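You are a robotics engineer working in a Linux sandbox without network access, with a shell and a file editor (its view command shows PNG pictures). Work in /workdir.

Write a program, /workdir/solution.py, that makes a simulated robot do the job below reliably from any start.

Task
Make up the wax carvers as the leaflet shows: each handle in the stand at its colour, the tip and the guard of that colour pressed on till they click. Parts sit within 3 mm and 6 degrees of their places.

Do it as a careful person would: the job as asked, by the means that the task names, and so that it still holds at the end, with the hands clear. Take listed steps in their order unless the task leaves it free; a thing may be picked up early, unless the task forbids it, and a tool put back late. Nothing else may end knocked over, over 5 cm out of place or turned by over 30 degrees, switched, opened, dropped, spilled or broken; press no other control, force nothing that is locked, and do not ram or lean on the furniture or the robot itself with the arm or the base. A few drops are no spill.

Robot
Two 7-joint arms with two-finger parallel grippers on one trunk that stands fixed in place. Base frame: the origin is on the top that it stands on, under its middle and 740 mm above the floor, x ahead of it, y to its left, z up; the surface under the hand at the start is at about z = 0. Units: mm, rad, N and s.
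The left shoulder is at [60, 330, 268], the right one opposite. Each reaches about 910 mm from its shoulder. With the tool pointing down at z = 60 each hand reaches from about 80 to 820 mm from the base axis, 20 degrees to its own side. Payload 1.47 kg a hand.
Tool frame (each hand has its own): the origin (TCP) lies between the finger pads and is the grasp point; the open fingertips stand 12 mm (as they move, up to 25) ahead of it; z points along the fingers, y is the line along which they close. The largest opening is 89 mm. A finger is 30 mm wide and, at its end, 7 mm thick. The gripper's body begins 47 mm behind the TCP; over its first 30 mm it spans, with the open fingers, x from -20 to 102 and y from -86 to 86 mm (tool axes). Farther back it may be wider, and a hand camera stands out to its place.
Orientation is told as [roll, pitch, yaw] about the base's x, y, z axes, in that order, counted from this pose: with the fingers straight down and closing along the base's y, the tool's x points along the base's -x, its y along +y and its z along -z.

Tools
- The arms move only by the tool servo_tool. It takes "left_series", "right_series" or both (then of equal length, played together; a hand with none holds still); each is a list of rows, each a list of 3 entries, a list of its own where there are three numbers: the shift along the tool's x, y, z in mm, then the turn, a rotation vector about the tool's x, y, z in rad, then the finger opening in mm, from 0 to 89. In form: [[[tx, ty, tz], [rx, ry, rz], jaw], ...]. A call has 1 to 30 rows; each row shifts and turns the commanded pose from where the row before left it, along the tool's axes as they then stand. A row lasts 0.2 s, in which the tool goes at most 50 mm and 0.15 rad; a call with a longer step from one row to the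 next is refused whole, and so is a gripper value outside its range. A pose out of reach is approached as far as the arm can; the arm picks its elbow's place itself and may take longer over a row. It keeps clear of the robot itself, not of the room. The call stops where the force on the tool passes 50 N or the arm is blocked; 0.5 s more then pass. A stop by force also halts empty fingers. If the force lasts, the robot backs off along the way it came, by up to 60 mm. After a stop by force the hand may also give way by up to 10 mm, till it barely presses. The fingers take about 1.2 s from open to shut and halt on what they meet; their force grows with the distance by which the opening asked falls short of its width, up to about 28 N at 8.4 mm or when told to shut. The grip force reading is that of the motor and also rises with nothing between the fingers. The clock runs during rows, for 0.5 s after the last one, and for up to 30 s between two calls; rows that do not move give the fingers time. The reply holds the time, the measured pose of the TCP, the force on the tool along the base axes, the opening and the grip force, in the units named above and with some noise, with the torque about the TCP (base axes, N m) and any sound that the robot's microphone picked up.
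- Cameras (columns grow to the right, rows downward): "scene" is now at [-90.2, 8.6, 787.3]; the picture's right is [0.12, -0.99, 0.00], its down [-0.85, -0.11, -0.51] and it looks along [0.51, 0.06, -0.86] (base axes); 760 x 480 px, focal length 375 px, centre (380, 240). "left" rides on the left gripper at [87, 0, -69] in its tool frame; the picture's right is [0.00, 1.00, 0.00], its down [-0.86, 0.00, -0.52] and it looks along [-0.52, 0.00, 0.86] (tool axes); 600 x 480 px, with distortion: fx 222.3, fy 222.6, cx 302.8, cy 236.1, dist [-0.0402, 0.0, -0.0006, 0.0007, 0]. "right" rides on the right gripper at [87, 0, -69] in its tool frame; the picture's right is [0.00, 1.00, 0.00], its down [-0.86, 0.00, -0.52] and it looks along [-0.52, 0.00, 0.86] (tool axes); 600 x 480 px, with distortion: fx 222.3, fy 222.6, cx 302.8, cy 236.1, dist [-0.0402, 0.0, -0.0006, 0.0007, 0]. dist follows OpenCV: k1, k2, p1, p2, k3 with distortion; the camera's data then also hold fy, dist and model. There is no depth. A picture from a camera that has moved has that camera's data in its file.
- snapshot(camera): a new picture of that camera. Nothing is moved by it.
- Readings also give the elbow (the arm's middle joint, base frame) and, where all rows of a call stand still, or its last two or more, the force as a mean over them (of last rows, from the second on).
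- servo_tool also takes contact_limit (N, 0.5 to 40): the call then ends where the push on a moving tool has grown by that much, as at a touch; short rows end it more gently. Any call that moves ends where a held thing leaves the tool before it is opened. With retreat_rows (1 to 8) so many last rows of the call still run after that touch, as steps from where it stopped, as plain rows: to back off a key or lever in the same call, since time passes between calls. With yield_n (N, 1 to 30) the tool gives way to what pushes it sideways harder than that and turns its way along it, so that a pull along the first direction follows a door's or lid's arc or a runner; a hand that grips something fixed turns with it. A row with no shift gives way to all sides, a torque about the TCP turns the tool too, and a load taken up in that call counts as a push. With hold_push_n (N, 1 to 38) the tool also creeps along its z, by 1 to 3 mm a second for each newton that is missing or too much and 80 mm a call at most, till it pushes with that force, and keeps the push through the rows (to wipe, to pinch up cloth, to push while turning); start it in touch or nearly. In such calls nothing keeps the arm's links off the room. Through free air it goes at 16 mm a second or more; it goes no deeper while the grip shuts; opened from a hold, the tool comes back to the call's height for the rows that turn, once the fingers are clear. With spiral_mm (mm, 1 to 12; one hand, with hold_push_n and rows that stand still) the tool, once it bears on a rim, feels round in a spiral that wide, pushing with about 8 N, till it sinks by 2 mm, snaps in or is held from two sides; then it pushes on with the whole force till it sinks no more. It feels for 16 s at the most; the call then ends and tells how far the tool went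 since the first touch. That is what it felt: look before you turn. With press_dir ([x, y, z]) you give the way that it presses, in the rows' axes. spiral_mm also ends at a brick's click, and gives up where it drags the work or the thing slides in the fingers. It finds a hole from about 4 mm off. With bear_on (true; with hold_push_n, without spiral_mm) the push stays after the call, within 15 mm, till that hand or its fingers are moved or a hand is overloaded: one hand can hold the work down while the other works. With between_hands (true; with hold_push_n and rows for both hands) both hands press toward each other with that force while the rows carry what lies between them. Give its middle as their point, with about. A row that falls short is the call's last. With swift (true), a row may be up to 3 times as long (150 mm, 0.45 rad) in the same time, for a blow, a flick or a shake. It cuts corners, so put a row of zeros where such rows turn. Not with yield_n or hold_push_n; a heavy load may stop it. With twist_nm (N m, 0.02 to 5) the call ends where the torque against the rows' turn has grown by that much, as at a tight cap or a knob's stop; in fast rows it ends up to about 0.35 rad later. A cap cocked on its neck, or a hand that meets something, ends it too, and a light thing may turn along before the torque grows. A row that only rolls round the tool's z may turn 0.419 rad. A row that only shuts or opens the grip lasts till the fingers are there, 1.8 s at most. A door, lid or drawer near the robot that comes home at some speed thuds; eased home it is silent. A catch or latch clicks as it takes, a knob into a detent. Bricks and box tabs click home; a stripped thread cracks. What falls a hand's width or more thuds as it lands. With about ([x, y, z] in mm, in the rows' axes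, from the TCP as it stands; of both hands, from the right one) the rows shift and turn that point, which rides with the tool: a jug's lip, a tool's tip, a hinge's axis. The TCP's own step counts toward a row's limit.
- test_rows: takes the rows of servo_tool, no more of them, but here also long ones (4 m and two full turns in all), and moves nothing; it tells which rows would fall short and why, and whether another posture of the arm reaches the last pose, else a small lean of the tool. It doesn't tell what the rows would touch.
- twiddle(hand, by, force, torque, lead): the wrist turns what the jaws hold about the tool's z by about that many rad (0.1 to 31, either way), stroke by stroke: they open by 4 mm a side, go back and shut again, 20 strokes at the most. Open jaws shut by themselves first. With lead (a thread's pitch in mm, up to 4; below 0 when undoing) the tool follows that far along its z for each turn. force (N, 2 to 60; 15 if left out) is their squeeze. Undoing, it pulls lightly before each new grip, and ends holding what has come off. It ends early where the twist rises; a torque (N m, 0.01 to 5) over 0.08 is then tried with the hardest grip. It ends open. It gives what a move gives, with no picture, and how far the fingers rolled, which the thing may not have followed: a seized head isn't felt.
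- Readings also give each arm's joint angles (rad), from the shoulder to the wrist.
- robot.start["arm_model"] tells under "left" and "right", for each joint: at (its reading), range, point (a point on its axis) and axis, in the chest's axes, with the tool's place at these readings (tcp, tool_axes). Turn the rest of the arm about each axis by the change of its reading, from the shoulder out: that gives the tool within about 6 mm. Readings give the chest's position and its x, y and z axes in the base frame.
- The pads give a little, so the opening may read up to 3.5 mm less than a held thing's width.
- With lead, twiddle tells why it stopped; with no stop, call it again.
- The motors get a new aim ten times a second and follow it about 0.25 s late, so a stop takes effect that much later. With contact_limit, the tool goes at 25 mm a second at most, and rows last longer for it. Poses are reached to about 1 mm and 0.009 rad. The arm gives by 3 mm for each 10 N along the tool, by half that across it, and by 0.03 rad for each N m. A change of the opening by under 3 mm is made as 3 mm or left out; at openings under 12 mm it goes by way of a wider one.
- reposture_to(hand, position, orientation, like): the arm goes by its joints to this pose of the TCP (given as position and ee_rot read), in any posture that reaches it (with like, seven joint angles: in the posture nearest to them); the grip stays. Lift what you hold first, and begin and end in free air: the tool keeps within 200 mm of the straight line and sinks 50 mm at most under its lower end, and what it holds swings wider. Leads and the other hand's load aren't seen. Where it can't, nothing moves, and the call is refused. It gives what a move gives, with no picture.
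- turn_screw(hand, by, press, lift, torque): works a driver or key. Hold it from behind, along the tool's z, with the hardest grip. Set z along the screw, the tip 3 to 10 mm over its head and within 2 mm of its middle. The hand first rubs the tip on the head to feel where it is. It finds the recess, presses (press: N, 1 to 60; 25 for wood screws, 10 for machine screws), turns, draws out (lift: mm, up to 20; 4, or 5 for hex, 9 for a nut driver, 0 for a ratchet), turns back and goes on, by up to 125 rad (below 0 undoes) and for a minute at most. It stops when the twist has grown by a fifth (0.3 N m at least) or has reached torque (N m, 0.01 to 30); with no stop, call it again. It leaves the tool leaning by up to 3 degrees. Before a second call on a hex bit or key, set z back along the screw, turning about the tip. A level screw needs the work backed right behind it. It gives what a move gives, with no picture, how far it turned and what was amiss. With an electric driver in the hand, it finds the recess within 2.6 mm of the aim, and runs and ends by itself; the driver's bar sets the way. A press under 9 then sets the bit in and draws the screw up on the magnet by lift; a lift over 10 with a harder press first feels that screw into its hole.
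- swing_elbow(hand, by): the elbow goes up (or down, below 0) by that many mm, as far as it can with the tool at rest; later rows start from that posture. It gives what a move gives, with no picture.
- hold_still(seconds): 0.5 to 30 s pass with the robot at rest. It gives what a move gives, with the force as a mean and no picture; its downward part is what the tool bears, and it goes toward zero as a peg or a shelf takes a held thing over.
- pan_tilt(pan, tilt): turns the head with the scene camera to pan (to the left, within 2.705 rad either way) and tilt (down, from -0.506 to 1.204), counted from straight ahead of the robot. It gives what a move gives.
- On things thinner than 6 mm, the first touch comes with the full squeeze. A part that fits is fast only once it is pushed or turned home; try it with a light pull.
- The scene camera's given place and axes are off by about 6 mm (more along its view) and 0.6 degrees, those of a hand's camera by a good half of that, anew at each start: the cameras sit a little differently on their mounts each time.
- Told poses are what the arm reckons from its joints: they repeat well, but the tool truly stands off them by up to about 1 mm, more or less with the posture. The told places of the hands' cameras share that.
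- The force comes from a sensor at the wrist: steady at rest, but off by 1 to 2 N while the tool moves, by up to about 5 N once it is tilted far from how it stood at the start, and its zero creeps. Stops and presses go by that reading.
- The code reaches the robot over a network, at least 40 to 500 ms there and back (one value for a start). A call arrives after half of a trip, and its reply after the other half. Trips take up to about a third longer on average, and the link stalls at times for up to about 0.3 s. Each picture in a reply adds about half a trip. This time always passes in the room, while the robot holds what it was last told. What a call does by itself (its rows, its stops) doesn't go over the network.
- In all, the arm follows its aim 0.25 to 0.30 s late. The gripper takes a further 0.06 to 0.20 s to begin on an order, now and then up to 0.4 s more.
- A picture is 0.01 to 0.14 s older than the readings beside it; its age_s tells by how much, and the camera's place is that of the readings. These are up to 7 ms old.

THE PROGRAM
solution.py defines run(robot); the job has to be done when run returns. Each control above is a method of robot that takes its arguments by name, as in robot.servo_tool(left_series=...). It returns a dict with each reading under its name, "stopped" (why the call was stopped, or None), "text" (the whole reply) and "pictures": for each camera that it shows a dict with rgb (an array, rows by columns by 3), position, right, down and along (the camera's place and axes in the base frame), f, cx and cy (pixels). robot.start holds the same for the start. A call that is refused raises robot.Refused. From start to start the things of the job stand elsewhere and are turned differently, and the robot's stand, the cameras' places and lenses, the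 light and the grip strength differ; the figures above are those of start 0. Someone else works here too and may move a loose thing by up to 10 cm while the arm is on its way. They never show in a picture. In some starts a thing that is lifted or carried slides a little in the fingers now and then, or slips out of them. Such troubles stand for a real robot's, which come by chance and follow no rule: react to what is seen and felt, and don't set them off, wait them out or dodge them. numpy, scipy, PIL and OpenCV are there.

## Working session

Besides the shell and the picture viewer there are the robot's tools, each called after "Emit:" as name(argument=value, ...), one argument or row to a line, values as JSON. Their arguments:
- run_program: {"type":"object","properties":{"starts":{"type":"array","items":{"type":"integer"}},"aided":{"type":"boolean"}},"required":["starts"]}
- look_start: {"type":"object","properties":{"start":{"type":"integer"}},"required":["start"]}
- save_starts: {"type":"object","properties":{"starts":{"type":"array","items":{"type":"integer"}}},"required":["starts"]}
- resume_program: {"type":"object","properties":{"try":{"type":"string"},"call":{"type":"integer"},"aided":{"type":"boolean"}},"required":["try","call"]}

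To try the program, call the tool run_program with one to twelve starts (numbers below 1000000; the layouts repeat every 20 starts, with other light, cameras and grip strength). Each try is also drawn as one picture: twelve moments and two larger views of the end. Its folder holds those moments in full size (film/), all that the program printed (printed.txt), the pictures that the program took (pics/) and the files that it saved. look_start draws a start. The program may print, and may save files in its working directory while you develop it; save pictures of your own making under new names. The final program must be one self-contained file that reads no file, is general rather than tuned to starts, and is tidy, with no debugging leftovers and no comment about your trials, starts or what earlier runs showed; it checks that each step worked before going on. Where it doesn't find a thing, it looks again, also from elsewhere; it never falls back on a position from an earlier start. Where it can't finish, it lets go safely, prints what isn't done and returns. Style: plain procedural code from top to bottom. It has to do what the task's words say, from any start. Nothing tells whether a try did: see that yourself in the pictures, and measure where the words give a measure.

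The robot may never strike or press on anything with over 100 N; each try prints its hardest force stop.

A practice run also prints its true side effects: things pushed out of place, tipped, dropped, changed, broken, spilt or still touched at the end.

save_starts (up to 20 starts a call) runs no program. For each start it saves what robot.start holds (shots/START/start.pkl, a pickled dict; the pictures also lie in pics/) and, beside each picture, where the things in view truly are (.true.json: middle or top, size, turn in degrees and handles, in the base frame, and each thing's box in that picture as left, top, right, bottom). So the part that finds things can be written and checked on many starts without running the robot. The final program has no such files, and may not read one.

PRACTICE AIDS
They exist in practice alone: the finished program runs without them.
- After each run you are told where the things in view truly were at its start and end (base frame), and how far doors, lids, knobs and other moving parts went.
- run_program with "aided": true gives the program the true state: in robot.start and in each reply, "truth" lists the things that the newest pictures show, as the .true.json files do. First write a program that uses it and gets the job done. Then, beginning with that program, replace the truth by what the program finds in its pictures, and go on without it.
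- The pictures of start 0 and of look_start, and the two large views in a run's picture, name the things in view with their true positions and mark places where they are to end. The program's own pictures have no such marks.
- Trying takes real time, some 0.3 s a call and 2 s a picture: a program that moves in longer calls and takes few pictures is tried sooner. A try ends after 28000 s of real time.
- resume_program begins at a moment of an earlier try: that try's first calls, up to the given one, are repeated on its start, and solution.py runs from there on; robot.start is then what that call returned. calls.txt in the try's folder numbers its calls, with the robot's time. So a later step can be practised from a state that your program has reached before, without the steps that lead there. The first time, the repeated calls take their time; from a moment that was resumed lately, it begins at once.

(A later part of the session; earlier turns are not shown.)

```bash
cd /workdir; cat src/50_room.py src/60_find.py
```

```text
# ---------------------------------------------------------------- the room and the stand

def find_room(view):
    """Finds the stand, roughly, and the room round it in a picture of the head camera. Returns whether it did."""
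    grid = level_grid((300, 0), (280, 450), STAND_TOP, 3)
    wood = sample(view, share(view, "wood") - share(view, "table"), grid)
    score, middle, angle = best_match(wood, grid, np.radians(np.arange(50, 131, 4)), 150, slab_pattern(250, 72, 12))
    world["stand"] = {"middle": middle, "angle": angle}
    world["solids"]["stand"] = block(middle, angle, 290, 90, STAND_TOP)
    return score > 0.9 and find_walls(view)


def find_walls(view):
    """Finds the walls at the table's edges and the leaflet that stands behind the stand. Returns whether it saw the table."""
    grid = level_grid((380, 0), (520, 1000), 0, 4)
    table = sample(view, share(view, "table"), grid)
    labels, _ = ndimage.label(ndimage.binary_opening(table > 0.5, iterations=2))
    top = grid[np.isin(labels, np.flatnonzero(np.bincount(labels.ravel()) > 1500)[1:])]
    if len(top) == 0:
        return False
    back, left = np.percentile(top[:, :2], 99.8, axis=0)
    world["solids"].update({"back wall": np.array([[-1, 0, 0, 10 - back]]), "left wall": np.array([[0, -1, 0, 10 - left]])})

    def foot_pattern(along, aside):
        near = (np.abs(along) < LEAFLET_WIDTH / 2 + 40) & (np.abs(aside) < 24)
        return near * np.where((np.abs(along) < LEAFLET_WIDTH / 2) & (aside < 0), 1.0, -1.0)
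    middle = world["stand"]["middle"]
    behind = (grid[..., 0] > middle[0] + 60) & (grid[..., 0] < back - 80) & (np.abs(grid[..., 1] - middle[1]) < 300)
    score, foot, angle = best_match(-table, grid, np.radians(np.arange(66, 115, 2)), 260, foot_pattern, behind - 1.0)
    if score > 0.4:
        row, away = heading(angle), heading(angle - np.pi / 2)
        face = Z * np.sin(LEAFLET_LEAN) - away * np.cos(LEAFLET_LEAN)
        world["solids"]["leaflet"] = np.array([[*face, face @ foot + 6], [*row, row @ foot + LEAFLET_WIDTH / 2 + 8],
                                               [*-row, LEAFLET_WIDTH / 2 + 8 - row @ foot], [*Z, LEAFLET_HEIGHT], [*away, away @ foot + 200]])
    return True


def stand_holes(middle, angle):
    return np.array([middle[0], middle[1], STAND_TOP]) + np.outer(np.arange(-2, 3) * HOLE_PITCH, heading(angle))


def spots(view, grid, span):
    """How much the colour on a level grid differs from that all round."""
    rgb = np.clip(sample(view, view["rgb"], grid), 0, 254).astype(np.uint8)
    return np.abs(np.log((rgb + 8.0) / (cv2.medianBlur(rgb, span) + 8.0))).sum(2)


def hole_pixels(view):
    """The pixels of the middles of the stand's five holes, or None."""
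    def pattern(along, aside):
        beside = np.abs(along) - np.clip(np.round(np.abs(along) / HOLE_PITCH), 0, 2) * HOLE_PITCH
        edge = np.minimum(np.hypot(beside, aside), np.hypot(beside, aside - DOT_OFFSET)) - 6.5
        return np.clip(-edge, -1, 1) * (edge < 4)
    stand = world["stand"]
    matches = []
    for level in STAND_TOP + np.array([0, -7, 7, -14, 14]):
        grid = level_grid(stand["middle"], (90, 170), level, 1.5)
        near = np.linalg.norm(grid - stand["middle"], axis=-1) < 50
        matches.append(best_match(np.minimum(spots(view, grid, 19), 1), grid, stand["angle"] + np.radians(np.arange(-4.5, 4.6, 1.5)),
                                  (40, 110), pattern, near - 1.0))
    score, middle, angle = max(matches, key=lambda match: match[0])
    holes = stand_holes(middle, angle) + (middle[2] - STAND_TOP) * Z
    if score < 0.25 or not in_picture(view, holes, 14).all():
        return None
    for hole in holes:
        for _ in range(3):
            patch = level_grid(hole, 11, hole[2], 0.25)
            rgb, radius = sample(view, view["rgb"], patch), np.linalg.norm(patch - hole, axis=-1)
            differs = np.linalg.norm(rgb - np.median(rgb[(radius > 9) & (radius < 11)], axis=0), axis=-1)
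            labels, count = ndimage.label((differs > 0.5 * np.percentile(differs[radius < 6], 80)) & (radius < 9.5))
            if count:
                hole[:] = patch[ndimage.binary_fill_holes(labels == 1 + np.argmax(np.bincount(labels.ravel())[1:]))].mean(0)
    return project(view, holes)


def fit_mount(views, stand_known=False):
    """Works out how a camera sits on its mount, and where it sees the stand, from its views of the holes. None if they disagree."""
    seen = [(view, pixels) for view, pixels in ((view, hole_pixels(view)) for view in views) if pixels is not None]
    stand = world["stand"]
    rough = np.r_[stand["middle"][:2], stand["angle"]]

    def misses(guess):
        holes = stand_holes(guess[:2], guess[2])
        return np.r_[np.ravel([project(remounted(view, guess[3:]), holes) - pixels for view, pixels in seen]),
                     guess[3:] * 0.3 / [4, 4, 8, 0.008, 0.008, 0.008], (guess[:3] - rough) * [1, 1, 100] * (10 if stand_known else 0.001)]
    if len(seen) < (1 if stand_known else 3):
        return None
    fit = least_squares(misses, np.r_[rough, np.zeros(6)], loss="soft_l1", f_scale=0.4, x_scale=[1, 1, 0.01, 1, 1, 1, 0.005, 0.005, 0.005])
    return fit.x if np.percentile(np.abs(fit.fun[:-9]), 75) < 0.8 else None


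def calibrate(hand):
    """Looks at the stand from several sides to learn the hand camera's true place and the stand's. Returns the views."""
    views = []
    for distance, swing in ((200, 0), (180, 1.3), (180, -1.3), (330, 0), (230, 0.7), (230, -0.7), (260, 1.8), (260, -1.8)):
        view = look_at(hand, world["stand"]["middle"], distance, swing)
        views += [view] if view else []
        fit = fit_mount(views) if len(views) >= 4 else None
        if fit is not None:
            world["mounts"][hand], arms[hand]["holes"] = fit[3:], stand_holes(fit[:2], fit[2])
            world["stand"].update(middle=arms[hand]["holes"][2], angle=fit[2])
            world["solids"]["stand"] = block(fit[:2], fit[2], 254, 64, STAND_TOP)
            return [remounted(view, fit[3:]) for view in views]
    raise RuntimeError(f"the {hand} camera doesn't find the stand's holes")


def read_dots(views):
    """Which hole goes with which colour, from the dots in front of the holes."""
    stand = world["stand"]
    dots = stand_holes(stand["middle"], stand["angle"]) + DOT_OFFSET * heading(stand["angle"] + np.pi / 2)
    patches = np.array([level_grid(dot, 2.5, STAND_TOP, 1.25).reshape(-1, 3) for dot in dots])
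    hues = np.hstack([cv2.cvtColor((sample(view, view["rgb"], patches) / 255) ** 2.2, cv2.COLOR_RGB2HSV)[..., 0] for view in views])
    off = np.array([np.median(np.abs((hues - LOOKS[colour][0] + 180) % 360 - 180), axis=1) / LOOKS[colour][1] for colour in COLOURS])
    order = linear_sum_assignment(off)[1]
    if off[np.arange(5), order].max() > 2:
        raise RuntimeError("the stand's colour dots can't be read")
    world["hole"] = dict(zip(COLOURS, order))


# ---------------------------------------------------------------- finding the parts

LEAST_MATCH = 0.33   # a fit that shows less of its outline than this is not believed


def edge_match(view, look, points, normals, depth, band, joint=False):
    """How clearly the view shows the edge of something of that look at each point, from 0 to 1.

    Normals point out of it. At a joint, what lies beyond the edge may have the same look.
    """
    width = np.maximum(band, np.linalg.norm(points - view["position"], axis=-1, keepdims=True) / view["matrix"][0, 0])
    inner, core, outer = (project(view, points + normals * step).astype(np.float32) for step in (-np.minimum(width, depth), -depth, width))
    colours = [cv2.remap(view["rgb"], pixels, None, cv2.INTER_LINEAR) for pixels in (inner, outer)]
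    step = np.abs(colours[0] - colours[1]).sum(-1) / ((colours[0] + colours[1]).sum(-1) + 40)
    match = step / (step + 0.1) * (colours[1][..., 0] > 0)
    if look == "steel":
        return match
    own = [cv2.remap(share(view, look), pixels, None, cv2.INTER_LINEAR) for pixels in (inner, core, outer)]
    return match * np.maximum(np.maximum(own[0], own[1]) - np.where(joint, 0, own[2]), 0)


def board_match(view, board, feet, axes, band):
    """For each guessed pose of a board, how much of its outline the view shows."""
    length, width, top = BOARDS[board["kind"]]
    feet, axes = feet[:, None], axes[:, None]
    long, short = np.linspace(-0.46, 0.46, 14) * length, np.linspace(-0.35, 0.35, 5) * width
    along = np.r_[long, long, np.repeat([-length / 2, length / 2], 5)][:, None]
    aside = np.r_[np.repeat([-width / 2, width / 2], 14), short, short][:, None]
    normals = np.fix(along * 2 / length) * axes + np.fix(aside * 2 / width) * np.cross(Z, axes)
    points = feet + along * axes + aside * np.cross(Z, axes)
    points[..., 2] = top * (((points - view["position"]) * normals).sum(-1) > 0)
    return edge_match(view, "wood", points, normals, 5.0, band).mean(1)


def outline_match(view, part, feet, axes, band):
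    """For each guessed pose of a part, how much of its coloured outline the view shows, from 0 to 1."""
    if part["kind"] in BOARDS:
        return board_match(view, part, feet, axes, band)
    shape, matches = SHAPES[part["kind"]], []
    feet, axes = feet[:, None], axes[:, None]
    for index, (low, high, radius, look) in enumerate(shape):
        if look not in ("paint", "brass", "steel"):
            continue
        count = int(np.clip((high - low) / 4.5, 2, 9))
        arc = np.linspace(-0.7, 0.7, 5)
        along = np.r_[np.tile(np.linspace(low + 1.5, high - 1.5, count), 2), np.repeat([low, high], 5)][:, None]
        aside = np.r_[np.repeat([-1, 1], count), arc, arc][:, None]
        end = np.r_[np.zeros(2 * count), np.repeat([-1, 1], 5)][:, None]
        centres = feet + along * axes
        ray = unit(centres - view["position"])
        facing = (ray * axes).sum(-1, keepdims=True)
        side = unit(np.cross(axes, ray))
        onward, near = np.cross(ray, side), np.cross(axes, side)
        at_window = (part["kind"] == "guard") & (end == (1 if index == 0 else -1))
        bulge = np.sqrt(1 - aside ** 2)
        points = centres + radius * (aside * side + bulge * near * np.where(at_window, 1, np.sign(end * facing)))
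        normals = unit(aside * side * np.where(at_window, 0, np.where(end == 0, 1, np.abs(facing))) + end * bulge * onward)
        depth = np.where(end == 0, 0.7 * radius, min(0.7 * radius, (high - low) / 2))
        at_ferrule = (part["kind"] == "handle") & (end[:, 0] == (1 if index == 0 else -1))
        match = edge_match(view, part["colour"] if look == "paint" else look, points, normals, depth, band, at_ferrule)
        matches.append(match[:, :2 * count] if look == "steel" else match)
    return np.hstack(matches).mean(1)


def sharpness(view, place):
    """Pixels per mm at a place; nothing where the view doesn't show it."""
    return in_picture(view, place, 8) * view["matrix"][0, 0] / np.linalg.norm(place - view["position"], axis=-1)


def sharpest(views, place, count=5):
    return sorted(views, key=lambda view: -sharpness(view, place))[:count]


def match_of(thing, views):
    """How well the views bear a thing's pose out; of many views, the two worst may have it hidden."""
    matches = [outline_match(view, thing, thing["foot"][None], thing["axis"][None], 1.5)[0] for view in views]
    return np.sort(matches)[-max(2, len(views) - 2):].mean()


def refine(thing, views, shifts, tilts, pivot=None, tries=160):
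    """The thing moved to where it best fits the views. Shifts and tilts are the ways it may be off, each by about that much."""
    pivot = middle_of(thing) if pivot is None else pivot
    ways = np.array([[*shift, 0, 0, 0] for shift in shifts] + [[0, 0, 0, *tilt] for tilt in tilts])
    weights = np.array([sharpness(view, middle_of(thing)) for view in views]) + 1e-6
    mean, spread, band = np.zeros(len(ways)), np.eye(len(ways)), np.linalg.norm(shifts, axis=1).max() * 0.7

    def posed(amounts):
        turns = turn(amounts @ ways[:, 3:])
        return pivot + amounts @ ways[:, :3] + turns @ (thing["foot"] - pivot), turns @ thing["axis"]
    for _ in range(10):
        amounts = DICE.multivariate_normal(mean, spread, tries)
        scores = weights @ [outline_match(view, thing, *posed(amounts), band) for view in views] / weights.sum()
        best = amounts[np.argsort(0.003 * (amounts ** 2).sum(1) - scores)[:tries // 8]]
        spread = 0.3 * spread + 0.7 * (best - mean).T @ (best - mean) / len(best)
        mean, band = best.mean(0), band * 0.72
    feet, axes = posed(mean[None])
    fit = dict(thing, foot=feet[0], axis=axes[0])
    return dict(fit, match=match_of(fit, views))


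def fixtures():
    return [faces for name, faces in world["solids"].items() if name in ("stand", "leaflet", "back wall", "left wall")]


def find_boards(views, kinds, middle, reach):
    """Looks for the loose wooden boards within reach of a place; the clearest is taken first."""
    grid = level_grid(middle, reach, 12, 3)
    weights = [sharpness(view, grid) for view in views]
    evidence = sum(weight * sample(view, share(view, "wood") - share(view, "table"), grid) for view, weight in zip(views, weights)) / (sum(weights) + 0.1)
    kinds = list(kinds)
    while kinds:
        taken = fixtures() + [board_solids(board)[0] for kind, board in world["boards"].items() if kind not in kinds]
        free = np.where(gap_to_solids(specks(grid * [1, 1, 0]), taken) > 6, evidence, -0.5)
        fits = []
        for kind in kinds:
            _, place, angle = best_match(free, grid, np.radians(np.arange(0, 180, 4)), 120, slab_pattern(*BOARDS[kind][:2], 12))
            fits.append(refine({"kind": kind, "foot": place * [1, 1, 0], "axis": heading(angle)}, sharpest(views, place, 6), [5 * X, 5 * Y], [0.04 * Z]))
        best = max(fits, key=lambda fit: fit["match"])
        if best["match"] < 0.15:
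            break
        world["boards"][best["kind"]] = best
        kinds.remove(best["kind"])


def block_places(board):
    """Where the feet of the five tips stand in the tip block."""
    return board["foot"] + np.outer(np.arange(-80, 81, 40), board["axis"]) + 9 * Z


def tell_boards_apart(views):
    """The tip block and the guard board differ in height alone, so the one that shows more collars is taken as the block."""
    def collars(kind):
        places = block_places(world["boards"][kind])[None] + 18 * Z
        return sum(sample(view, share(view, colour), places).sum() for view in sharpest(views, places[0, 2]) for colour in COLOURS)
    pair = ("tip block", "guard board")
    if all(kind in world["boards"] for kind in pair) and collars(pair[1]) > collars(pair[0]):
        for kind, board in zip(pair, [world["boards"][kind] for kind in pair[::-1]]):
            world["boards"][kind] = refine(dict(board, kind=kind), sharpest(views, board["foot"], 6), [3 * X, 3 * Y], [0.02 * Z])


def colour_spots(views, colours, middle, reach):
    """For each colour, the places near the table at which several views agree on it, the clearest first."""
    grid = np.array([level_grid(middle, reach, z, 3) for z in (7, 18, 28, STAND_TOP + 7)])
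    total, votes, voters = 0.3, dict.fromkeys(colours, 0), dict.fromkeys(colours, 0)
    for view in views:
        pixels, weight = project(view, grid).astype(np.float32), sharpness(view, grid) ** 2
        total = total + weight
        for colour in colours:
            seen = np.array([cv2.remap(share(view, colour), level, None, cv2.INTER_LINEAR) for level in pixels])
            votes[colour], voters[colour] = votes[colour] + weight * seen, voters[colour] + (seen > 0.3)
    free, found = gap_to_solids(specks(grid), fixtures()) > 2, {}
    for colour in colours:
        clear = ndimage.uniform_filter(votes[colour] / total * (voters[colour] >= 2) * free, (1, 2, 2))
        peaks = (clear == ndimage.maximum_filter(clear, (7, 5, 5))) & (clear > 0.08)
        found[colour] = grid[peaks][np.argsort(-clear[peaks])]
    return found


def settle(part, views):
    """Fits a part anew as lying level or standing upright, if that is nearly how it is, and beds it on what is under it."""
    lean = 0.5 if part["kind"] == "tip" else 0.11
    if abs(part["axis"][2]) < lean:
        axis, tilts = unit(part["axis"] * [1, 1, 0]), [0.06 * Z]
    elif part["axis"][2] > np.cos(2 * lean):
        axis, tilts = Z, []
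    else:
        return part
    fit = refine(dict(part, foot=middle_of(part) - np.mean(painted_length(part)[:2]) * axis, axis=axis), views, 2 * np.eye(3), tilts, tries=96)
    beds = np.array([0, 12, 20, STAND_TOP]) + (painted_length(part)[2] if tilts else 0)
    beds = {"handle": np.r_[beds, 23], "tip": beds if tilts else np.array([9]), "guard": beds}[part["kind"]]
    off = beds[np.argmin(np.abs(beds - fit["foot"][2]))] - fit["foot"][2]
    return dict(fit, foot=fit["foot"] + off * (abs(off) < 2.5 or not tilts and abs(off) < 5) * Z)


def is_borne(part):
    """Whether a loose part rests on something, neither sunk into it nor afloat. A tip stands only in its block."""
    upright = part["axis"][2] > 0.8
    sunk = gap_to_solids(specks(middle_of(part)), solids()) < (-4 if upright else 1.5)
    afloat = thing_gap(part_balls(part), world["parts"][part["kind"], part["colour"]]) > 5
    return not (sunk or afloat or upright and part["kind"] == "tip")


def search_block(part, views):
    """The best fit of a tip as standing in the tip block."""
    taken = [other["foot"] for other in resting_parts(part) if other["kind"] == "tip"]
    fits = [refine(dict(part, foot=foot, axis=Z), sharpest(views, foot), [2 * X, 2 * Y], [], tries=48)
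            for foot in block_places(world["boards"]["tip block"]) if all(np.linalg.norm(foot - other) > 10 for other in taken)]
    return max(fits, key=lambda fit: fit["match"], default={"match": 0})


def search(part, views, places):
    """The best fit of a loose part at one of these spots of its colour, or None."""
    if part["kind"] == "tip" and "tip block" in world["boards"]:
        fit = search_block(part, views)
        if fit["match"] > LEAST_MATCH:
            return fit
    others = np.vstack([NO_BALLS] + [part_balls(other) for other in resting_parts(part) if other["colour"] == part["colour"]])
    low, high, _ = painted_length(part)
    axes = np.array([heading(angle) for angle in np.arange(0, 2 * np.pi, np.pi / 16)] + [Z])
    steps = np.linspace(low + 4, high - 4, int((high - low) / 5))
    axes, steps = np.repeat(axes, len(steps), 0), np.tile(steps, len(axes))[:, None]
    guesses = []
    for place in places[gap_to_balls(specks(places), others) > 4][:12]:
        near, feet = sharpest(views, place), place - steps * axes
        scores = np.sort([outline_match(view, part, feet, axes, 4) for view in near], axis=0)[-3:].mean(0) * (feet[:, 2] > -4)
        for chosen in (axes[:, 2] > 0.5, axes[:, 2] < 0.5, axes @ axes[scores.argmax()] < -0.5):
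            best = np.argmax(scores * chosen)
            guesses.append((scores[best] * chosen[best], near, dict(part, foot=feet[best], axis=axes[best])))
    fits = [settle(refine(guess, near, 4 * np.eye(3), 0.12 * across(guess["axis"]), tries=96), near)
            for _, near, guess in sorted(guesses, key=lambda guess: -guess[0])[:6]]
    fits = [fit for fit in fits if fit["match"] > LEAST_MATCH and gap_to_balls(specks(middle_of(fit)), others) > 1 and is_borne(fit)]
    fit = max(fits, key=lambda fit: fit["match"], default=None)
    return fit and ferrule_first(fit, views)


def ferrule_first(handle, views):
    """A yellow handle with its axis turned toward its ferrule: its paint has the colour of brass, but not the gleam."""
    if (handle["kind"], handle["colour"]) != ("handle", "yellow") or handle["axis"][2] > 0.8:
        return handle
    marks = []
    for view in sharpest(views, middle_of(handle), 4):
        aside = np.linspace(-4.5, 4.5, 7)[:, None] * unit(np.cross(handle["axis"], middle_of(handle) - view["position"]))
        foot, low, high, top = (sample(view, view["rgb"], handle["foot"] + aside + (start + np.arange(0, 7, 2))[:, None, None] * handle["axis"]).mean(0)
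                                for start in (4, 16, 73, 87))
        marks.append(np.abs(top - high).sum() / (top + high + 1).sum() - np.abs(foot - low).sum() / (foot + low + 1).sum())
    return handle if np.median(marks) > 0 else dict(handle, foot=handle["foot"] + 97 * handle["axis"], axis=-handle["axis"])
```

```bash
cd /workdir; cat src/70_plan.py src/80_look.py
```

```text
# ---------------------------------------------------------------- choosing grips
# A grip is a part's foot and axis in the tool's axes.

SEAT = {"handle": 10.0, "tip": 96.0, "guard": 93.0}       # height of a part's foot when it is home
RIM = {"handle": STAND_TOP, "tip": 107.0, "guard": 150.0}  # height of the top of what takes it
WIDTH = {"handle": 13.0, "tip": 10.0, "guard": 16.0}
OPENINGS = {"handle": (30, 22), "tip": (28, 19), "guard": (32, 26, 22)}
HOVER = 70.0


def grip_at(pitch, along, depth, shift=0.0):
    """The part's point this far along it lies at (shift, 0, depth). At a pitch of 0 degrees the hand is end on, over its top."""
    axis = np.array([np.sin(np.radians(pitch)), 0, -np.cos(np.radians(pitch))])
    return np.array([shift, 0, depth]) - along * axis, axis


def end_grips(kind):
    """Grips with which a part can be set in, each with its cost. A leaning hand reaches nearer to its arm's foot."""
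    if kind == "tip":
        return [(0, grip_at(0, 18, 19.5)), (1.2, grip_at(25, 19.5, 20, -9)), (1.2, grip_at(-25, 19.5, 20, 9)), (3, grip_at(0, 23.5, 19.5))]
    along = {"handle": 87, "guard": 56}[kind]
    return [(0, grip_at(0, along, 0))] + [(1.2, grip_at(pitch, along - 6, 7)) for pitch in (25, -25)]


def side_grips(kind, alongs):
    """Grips across a lying part, each with its cost; the fingertips pass its axis as far as what it lies on allows."""
    grips = []
    for rank, along in enumerate(alongs):
        for extra, below in enumerate({"handle": (10, 5), "tip": (4,), "guard": (6.5, 4.5)}[kind]):
            for tilt, inset in ((0, 15), (20, 9), (-20, 9), (35, 7), (-35, 7)):
                depth = 25 - (below - inset * abs(np.sin(np.radians(tilt)))) / np.cos(np.radians(tilt))
                grips += [(0.3 * rank + 0.8 * extra + abs(tilt) / 20, grip_at(side * (90 - tilt), along, depth, side * np.sign(tilt) * (15 - inset)))
                          for side in (1, -1) if depth < 24]
    return grips


def is_end_on(grip):
    return grip[1][2] < -0.75


def pose_for(grip, foot, axis, toward):
    """The tool pose that has a part there in this grip; the hand, or end on its camera, is on the side named."""
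    axes = frame(toward, axis) @ frame(X if is_end_on(grip) else -Z, grip[1]).T
    return foot - axes @ grip[0], axes


def drawn_back(pose, distance=HOVER):
    return pose[0] - distance * pose[1][:, 2], pose[1]


def raised(pose, rise):
    return pose[0] + rise * Z, pose[1]


def hole_of(hand, part):
    return arms[hand]["holes"][world["hole"][part["colour"]]] * [1, 1, 0]


def plan_setting(hand, part, grip):
    """The heading of the hand's camera with which it can set a part in, or None."""
    hole, kind = hole_of(hand, part), part["kind"]
    rest = bulk(OTHER[hand], PARKED)
    neighbours = np.vstack([NO_BALLS] + [part_balls(other) for other in resting_parts() if other["colour"] != part["colour"]])
    for angle in np.radians([0, 20, -20, 45, -45, 70, -70, 95, -95, 180, 135, -135]):
        poses = [pose_for(grip, hole + z * Z, Z, heading(angle)) for z in (RIM[kind] + 60, SEAT[kind])]
        balls = placed(np.vstack([PALM, finger_balls(OPENINGS[kind][0])]), *poses[1])
        if min(gap_to_solids(balls, solids()), gap_to_balls(balls, neighbours)) > 4 and plan_posture(hand, poses, 30, rest) is not None:
            return heading(angle)
    return None


def plan_takings(giver, part, grip):
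    """The ways, best first, in which the other hand can take a held part end on: its grip, opening and pose in the giver's axes."""
    holding = np.vstack([PALM, finger_balls(WIDTH[part["kind"]] + 2)])
    jaw, ways = OPENINGS[part["kind"]][0], []
    for cost, end_grip in end_grips(part["kind"]):
        found = []
        for extra, toward in ((0, Y), (0, -Y), (0.4, Z), (0.5, -Z)):
            pose = pose_for(end_grip, *grip, toward)
            if gap_to_balls(placed(finger_balls(jaw), *pose), holding) > 0.5 and gap_to_balls(placed(PALM, *pose), holding) > 12:
                found.append((cost + extra, end_grip, jaw, pose))
        if found and plan_setting(OTHER[giver], part, end_grip) is not None:
            ways += found
    return [way[1:] for way in sorted(ways, key=lambda way: way[0])]


def plan_meeting(giver, part, grip):
    """Where the giver holds a part out, as low as there is room: its posture and the taker's grip, opening and side. Else None."""
    taker, middle = OTHER[giver], grip[0] + 45 * grip[1]
    takings, load = plan_takings(giver, part, grip), part_balls(dict(part, foot=grip[0], axis=grip[1]))
    onward = -np.pi / 2 if giver == "left" else np.pi / 2
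    places = [(x, y, z) for z in (150, 200, 250, 300) for x, y in ((340, 0), (270, 0), (400, 0), (330, 130), (330, -130))]
    for end_grip, jaw, (position, axes) in takings[:6]:
        both = np.vstack([PALM, finger_balls(jaw), load, placed(np.vstack([PALM, finger_balls(jaw)]), position, axes)])
        for place, swing in [(place, swing) for swing in (0, 0.5, -0.5) for place in places]:
            turned = frame(heading(onward + swing), -Z) @ frame(Z - axes[:, 2], Z + axes[:, 2]).T
            giving = (place - turned @ middle, turned)
            taking = (giving[0] + turned @ position, turned @ axes)
            if thing_gap(placed(both, *giving), part) < 25:
                continue
            hands = np.vstack([placed(PALM, *taking), placed(PALM, *drawn_back(taking))])
            angles = plan_posture(giver, [giving, drawn_back(giving, 50)], jaw, hands, 10)
            if angles is not None and plan_posture(taker, [drawn_back(taking), taking], jaw, bulk(giver, angles), 10) is not None:
                return angles, end_grip, jaw, taking[1][:, 0]
    return None


def pick_options(part):
    """The ways to take a resting part that leave the hand clear: (cost, use, grip, opening, side), where use is what can follow."""
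    kind, axis = part["kind"], part["axis"]
    if axis[2] > 0.8:
        ways = [(cost, "set", grip, jaw, heading(angle)) for cost, grip in end_grips(kind) for jaw in OPENINGS[kind][:2]
                for angle in np.arange(0, 2 * np.pi, np.pi / 12)]
    else:
        low, high = {"handle": ((43, 30, 18), (58, 72)), "tip": ((1,), (18,)), "guard": ((12, 7, 2), (22, 32, 44, 56))}[kind]
        ways = [(cost + extra, use, grip, jaw, Z) for use, extra, alongs in (("pass", 0, low), ("move", 8, high))
                for cost, grip in side_grips(kind, alongs) for jaw in OPENINGS[kind]]
        if kind == "guard":
            ways += [(10 + abs(shift) / 9, "move", (np.array([shift, -31.5 * side, 13]), side * Y), 75, Z) for shift in (0, 9, -9, 13, -13) for side in (1, -1)]
    near = np.vstack([NO_BALLS] + [part_balls(other) for other in resting_parts(part) if np.linalg.norm(other["foot"] - part["foot"]) < 260])
    under = middle_of(part) - (WIDTH[kind] / 2 + 2.5) * Z
    beds = [solid for solid in solids() if gap_to_solids(specks(under), [solid]) < 0 or solid is world["solids"]["table"]]
    beside = [solid for solid in solids() if gap_to_solids(specks(under), [solid]) >= 0 and solid is not world["solids"]["table"]]
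    options = []
    for cost, use, grip, jaw, toward in ways:
        pose = pose_for(grip, part["foot"], axis, toward)
        shut = 63 if jaw > 63 else WIDTH[kind]
        fingers, palm = placed(np.vstack([finger_balls(jaw), finger_balls(shut)]), *pose), placed(PALM, *pose)
        if gap_to_solids(fingers, beds) < 0.3:
            continue
        gap = min(min(gap_to_solids(balls, beside), gap_to_balls(balls, near)) - margin for balls, margin in ((fingers, 0), (palm, 6)))
        if gap > -0.5:
            play = (jaw - shut) / 2
            options.append((cost + 5 / (gap + 1.5) + 4 / play + (9 if gap < 0.8 else 0), use, grip, jaw, toward))
    return options


def plan_pick(part):
    """The best way to take a resting part so that the job can go on from there: (cost, hand, use, grip, opening, side), or None."""
    options = []
    for cost, use, grip, jaw, toward in pick_options(part):
        position, axes = pose_for(grip, part["foot"], part["axis"], toward)
        for hand in HANDS:
            reach = np.linalg.norm((position - arms[hand]["points"][0])[:2])
            twist = np.arccos(np.clip(unit(axes[:, 0] * [1, 1, 0]) @ heading(outward(hand, position)), -1, 1))
            options.append((cost + abs(reach - 350) / 400 + 0.1 * twist ** 2, hand, use, grip, jaw, toward))
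    goes_on, reached = {}, {}
    for option in sorted(options, key=lambda option: option[0]):
        _, hand, use, grip, jaw, toward = option
        pose, key = pose_for(grip, part["foot"], part["axis"], toward), (hand, *grip[0], *grip[1])
        if not goes_on.get(key, True) or not reached.get((*key, *toward), True):
            continue
        reached[(*key, *toward)] = plan_posture(hand, [drawn_back(pose), pose], jaw, bulk(OTHER[hand], PARKED), 12) is not None
        if reached[(*key, *toward)]:
            goes_on[key] = use == "move" or {"set": plan_setting, "pass": plan_meeting}[use](hand, part, grip) is not None
            if goes_on[key]:
                return option
    return None


# ---------------------------------------------------------------- looking round

def look_twice(place, distance, first=None):
    """Two slanting views of a place from different sides, by the hand named or the nearer one, else by the other."""
    first = first or ("left" if place[1] > 0 else "right")
    views = []
    for hand in (first, OTHER[first]):
        park(OTHER[hand])
        for swing in (0.8, -0.8):
            view = look_at(hand, place, distance, swing, -0.25)
            if view and all(np.linalg.norm(view["position"] - other["position"]) > 50 for other in views):
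                views.append(view)
            if len(views) == 2:
                return views
    return views


def look_over(hand, places):
    """Views of the table from high up; the places are given for the left hand and mirrored for the right."""
    park(OTHER[hand])
    views = [look_at(hand, np.array([x, y if hand == "left" else -y, 0.0]), 330, 0, 0.25) for x, y in places]
    return [view for view in views if view]


def lost_parts():
    return [part for kind in ("handle", "guard", "tip") for part in world["parts"].values()
            if part["kind"] == kind and "foot" not in part and "hand" not in part]


def find_parts(parts, views, middle=(320, 0), reach=(360, 620)):
    """Looks for these parts in the views and notes the ones found."""
    places = colour_spots(views, {part["colour"] for part in parts}, middle, reach)
    for part in parts:
        part.update(search(part, views, places[part["colour"]]) or {})


def forget(part):
    """Notes that a part's place is no longer known."""
    part["last"] = part.pop("foot", part.get("last"))
    part["home"] = False


def look_for_lost():
    """Looks for the parts whose places aren't known: round where they last were, then over the whole table."""
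    views = []
    for part in lost_parts():
        if part.get("last") is not None and "foot" not in part:
            views += look_twice(part["last"] * [1, 1, 0], 280)
            find_boards(views, [kind for kind, board in world["boards"].items() if has_moved(board, views)], part["last"], 280)
            find_parts(lost_parts(), views, part["last"], 220)
    for places in (((330, 190), (300, 400), (330, 0)), ((150, 140), (480, 330), (460, 120), (200, 520))):
        for hand in HANDS[::-1]:
            if lost_parts():
                views += look_over(hand, places)
                park(hand)
                find_parts(lost_parts(), views + [snap("scene")])


def has_moved(board, views):
    """Whether the views show the bare table where a board was."""
    points = board["foot"] + np.outer(np.linspace(-80, 80, 9), board["axis"])[None] + 6 * Z
    return max([sample(view, share(view, "table"), points).sum() for view in views], default=0) > 2.5


def is_bare(part, views):
    """Whether a view shows the table or wood where a part's paint should be."""
    middle = middle_of(part)[None, None]
    return any(sample(view, share(view, "table") + share(view, "wood") - share(view, part["colour"]), middle)[0, 0] > 0.6 for view in views)


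def refresh(part, views):
    """Fits a part and the things round it anew to close views. What has been moved is looked for near by."""
    place = middle_of(part)
    for kind, board in list(world["boards"].items()):
        if has_moved(board, views):
            find_boards(views, [kind], board["foot"], 240)
        elif gap_to_solids(specks(place), board_solids(board)) < 70:
            fit = refine(board, views, [2 * X, 2 * Y], [0.015 * Z])
            if fit["match"] > match_of(board, views) + 0.02:
                world["boards"][kind] = fit
    gone = []
    for other in resting_parts():
        if not other["home"] and np.linalg.norm(middle_of(other) - place) < 110:
            fit = settle(refine(other, views, 2.5 * np.eye(3), 0.05 * across(other["axis"])), views)
            if fit["match"] > LEAST_MATCH:
                other.update(ferrule_first(fit, views) if other is part else fit)
            elif other is part or is_bare(other, views):
                forget(other)
                gone.append(other)
    if gone:
        find_parts(gone, views, place, 200)


def survey():
    """Finds the room, the cameras' true places, the stand with its colours, the boards and the parts."""
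    head = develop("scene", link["robot"].start["pictures"]["scene"])
    for pan, tilt in ((0.0, 1.05), (0.15, 0.95), (-0.15, 1.15), (None, None)):
        if find_room(head):
            break
        if pan is None:
            raise RuntimeError("the stand isn't in sight")
        command("pan_tilt", pan=pan, tilt=tilt)
        head = snap("scene")
    world["solids"]["things not yet found"] = np.array([[0, 0, 1, 55.0]])
    for hand in HANDS:
        park(hand)
    head, views, of_stand = snap("scene"), [], []
    for hand in HANDS:
        park(OTHER[hand])
        of_stand += calibrate(hand)
        views += look_over(hand, ((330, 190), (300, 390)))
    read_dots(of_stand)
    fit = fit_mount([head], stand_known=True)
    if fit is not None:
        world["mounts"]["scene"] = fit[3:]
        head = remounted(head, fit[3:])
        find_walls(head)
    views += of_stand + [head]
    find_boards(views, BOARDS, (300, 0), (330, 600))
    tell_boards_apart(views)
    for board in sorted(world["boards"].values(), key=lambda board: board["foot"][1]):
        views += look_twice(board["foot"] + 20 * Z, 200)
    del world["solids"]["things not yet found"]
    find_parts(lost_parts(), views)
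    look_for_lost()


def watch(hand, places, blind):
    """A hand's view of two places from a side that is well off the blind heading, or None."""
    place, other = np.mean(places, axis=0), OTHER[hand]
    hiding = placed(np.vstack([PALM, finger_balls(16)]), *arms[other]["aim"])
    hiding = np.vstack([hiding] + [part_balls(part) for part in resting_parts() if np.linalg.norm((part["foot"] - place)[:2]) > 20])
    own_side, ways = outward(hand, place) + np.pi, []
    for angle in own_side + np.radians(np.arange(-90, 91, 15)):
        for rise in np.radians([25, 35, 48]):
            sight = -np.cos(rise) * heading(angle) - np.sin(rise) * Z
            for distance in (175, 210, 250):
                cost = 4 * (heading(angle) @ blind) ** 2 + rise + distance / 80 + 0.3 * (angle - own_side) ** 2
                ways += [(cost + extra, sight, distance, up) for extra, up in ((0, Z), (0.2, np.cross(Z, sight)), (0.2, np.cross(sight, Z)), (0.3, -Z))]
    for _, sight, distance, up in sorted(ways, key=lambda way: way[0]):
        eye, axes = place - distance * sight, frame(up, sight) @ frame(X, CAMERA_AIM).T
        pose = (eye - axes @ CAMERA_AT, axes)
        balls = hand_balls(hand, pose)
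        if min(gap_to_balls(beads(eye, end, 5, 10), hiding) for end in places) > 0 and gap_to_balls(balls, hiding) > 25 and thing_gap(balls) > 20:
            lower = [bulk(other, posture(other)) - [0, 0, drop, 0] for drop in (0, 60)]
            if go_to_posture(hand, plan_posture(hand, [pose], other=np.vstack(lower), least=18)):
                return snap(hand)
    return None
```

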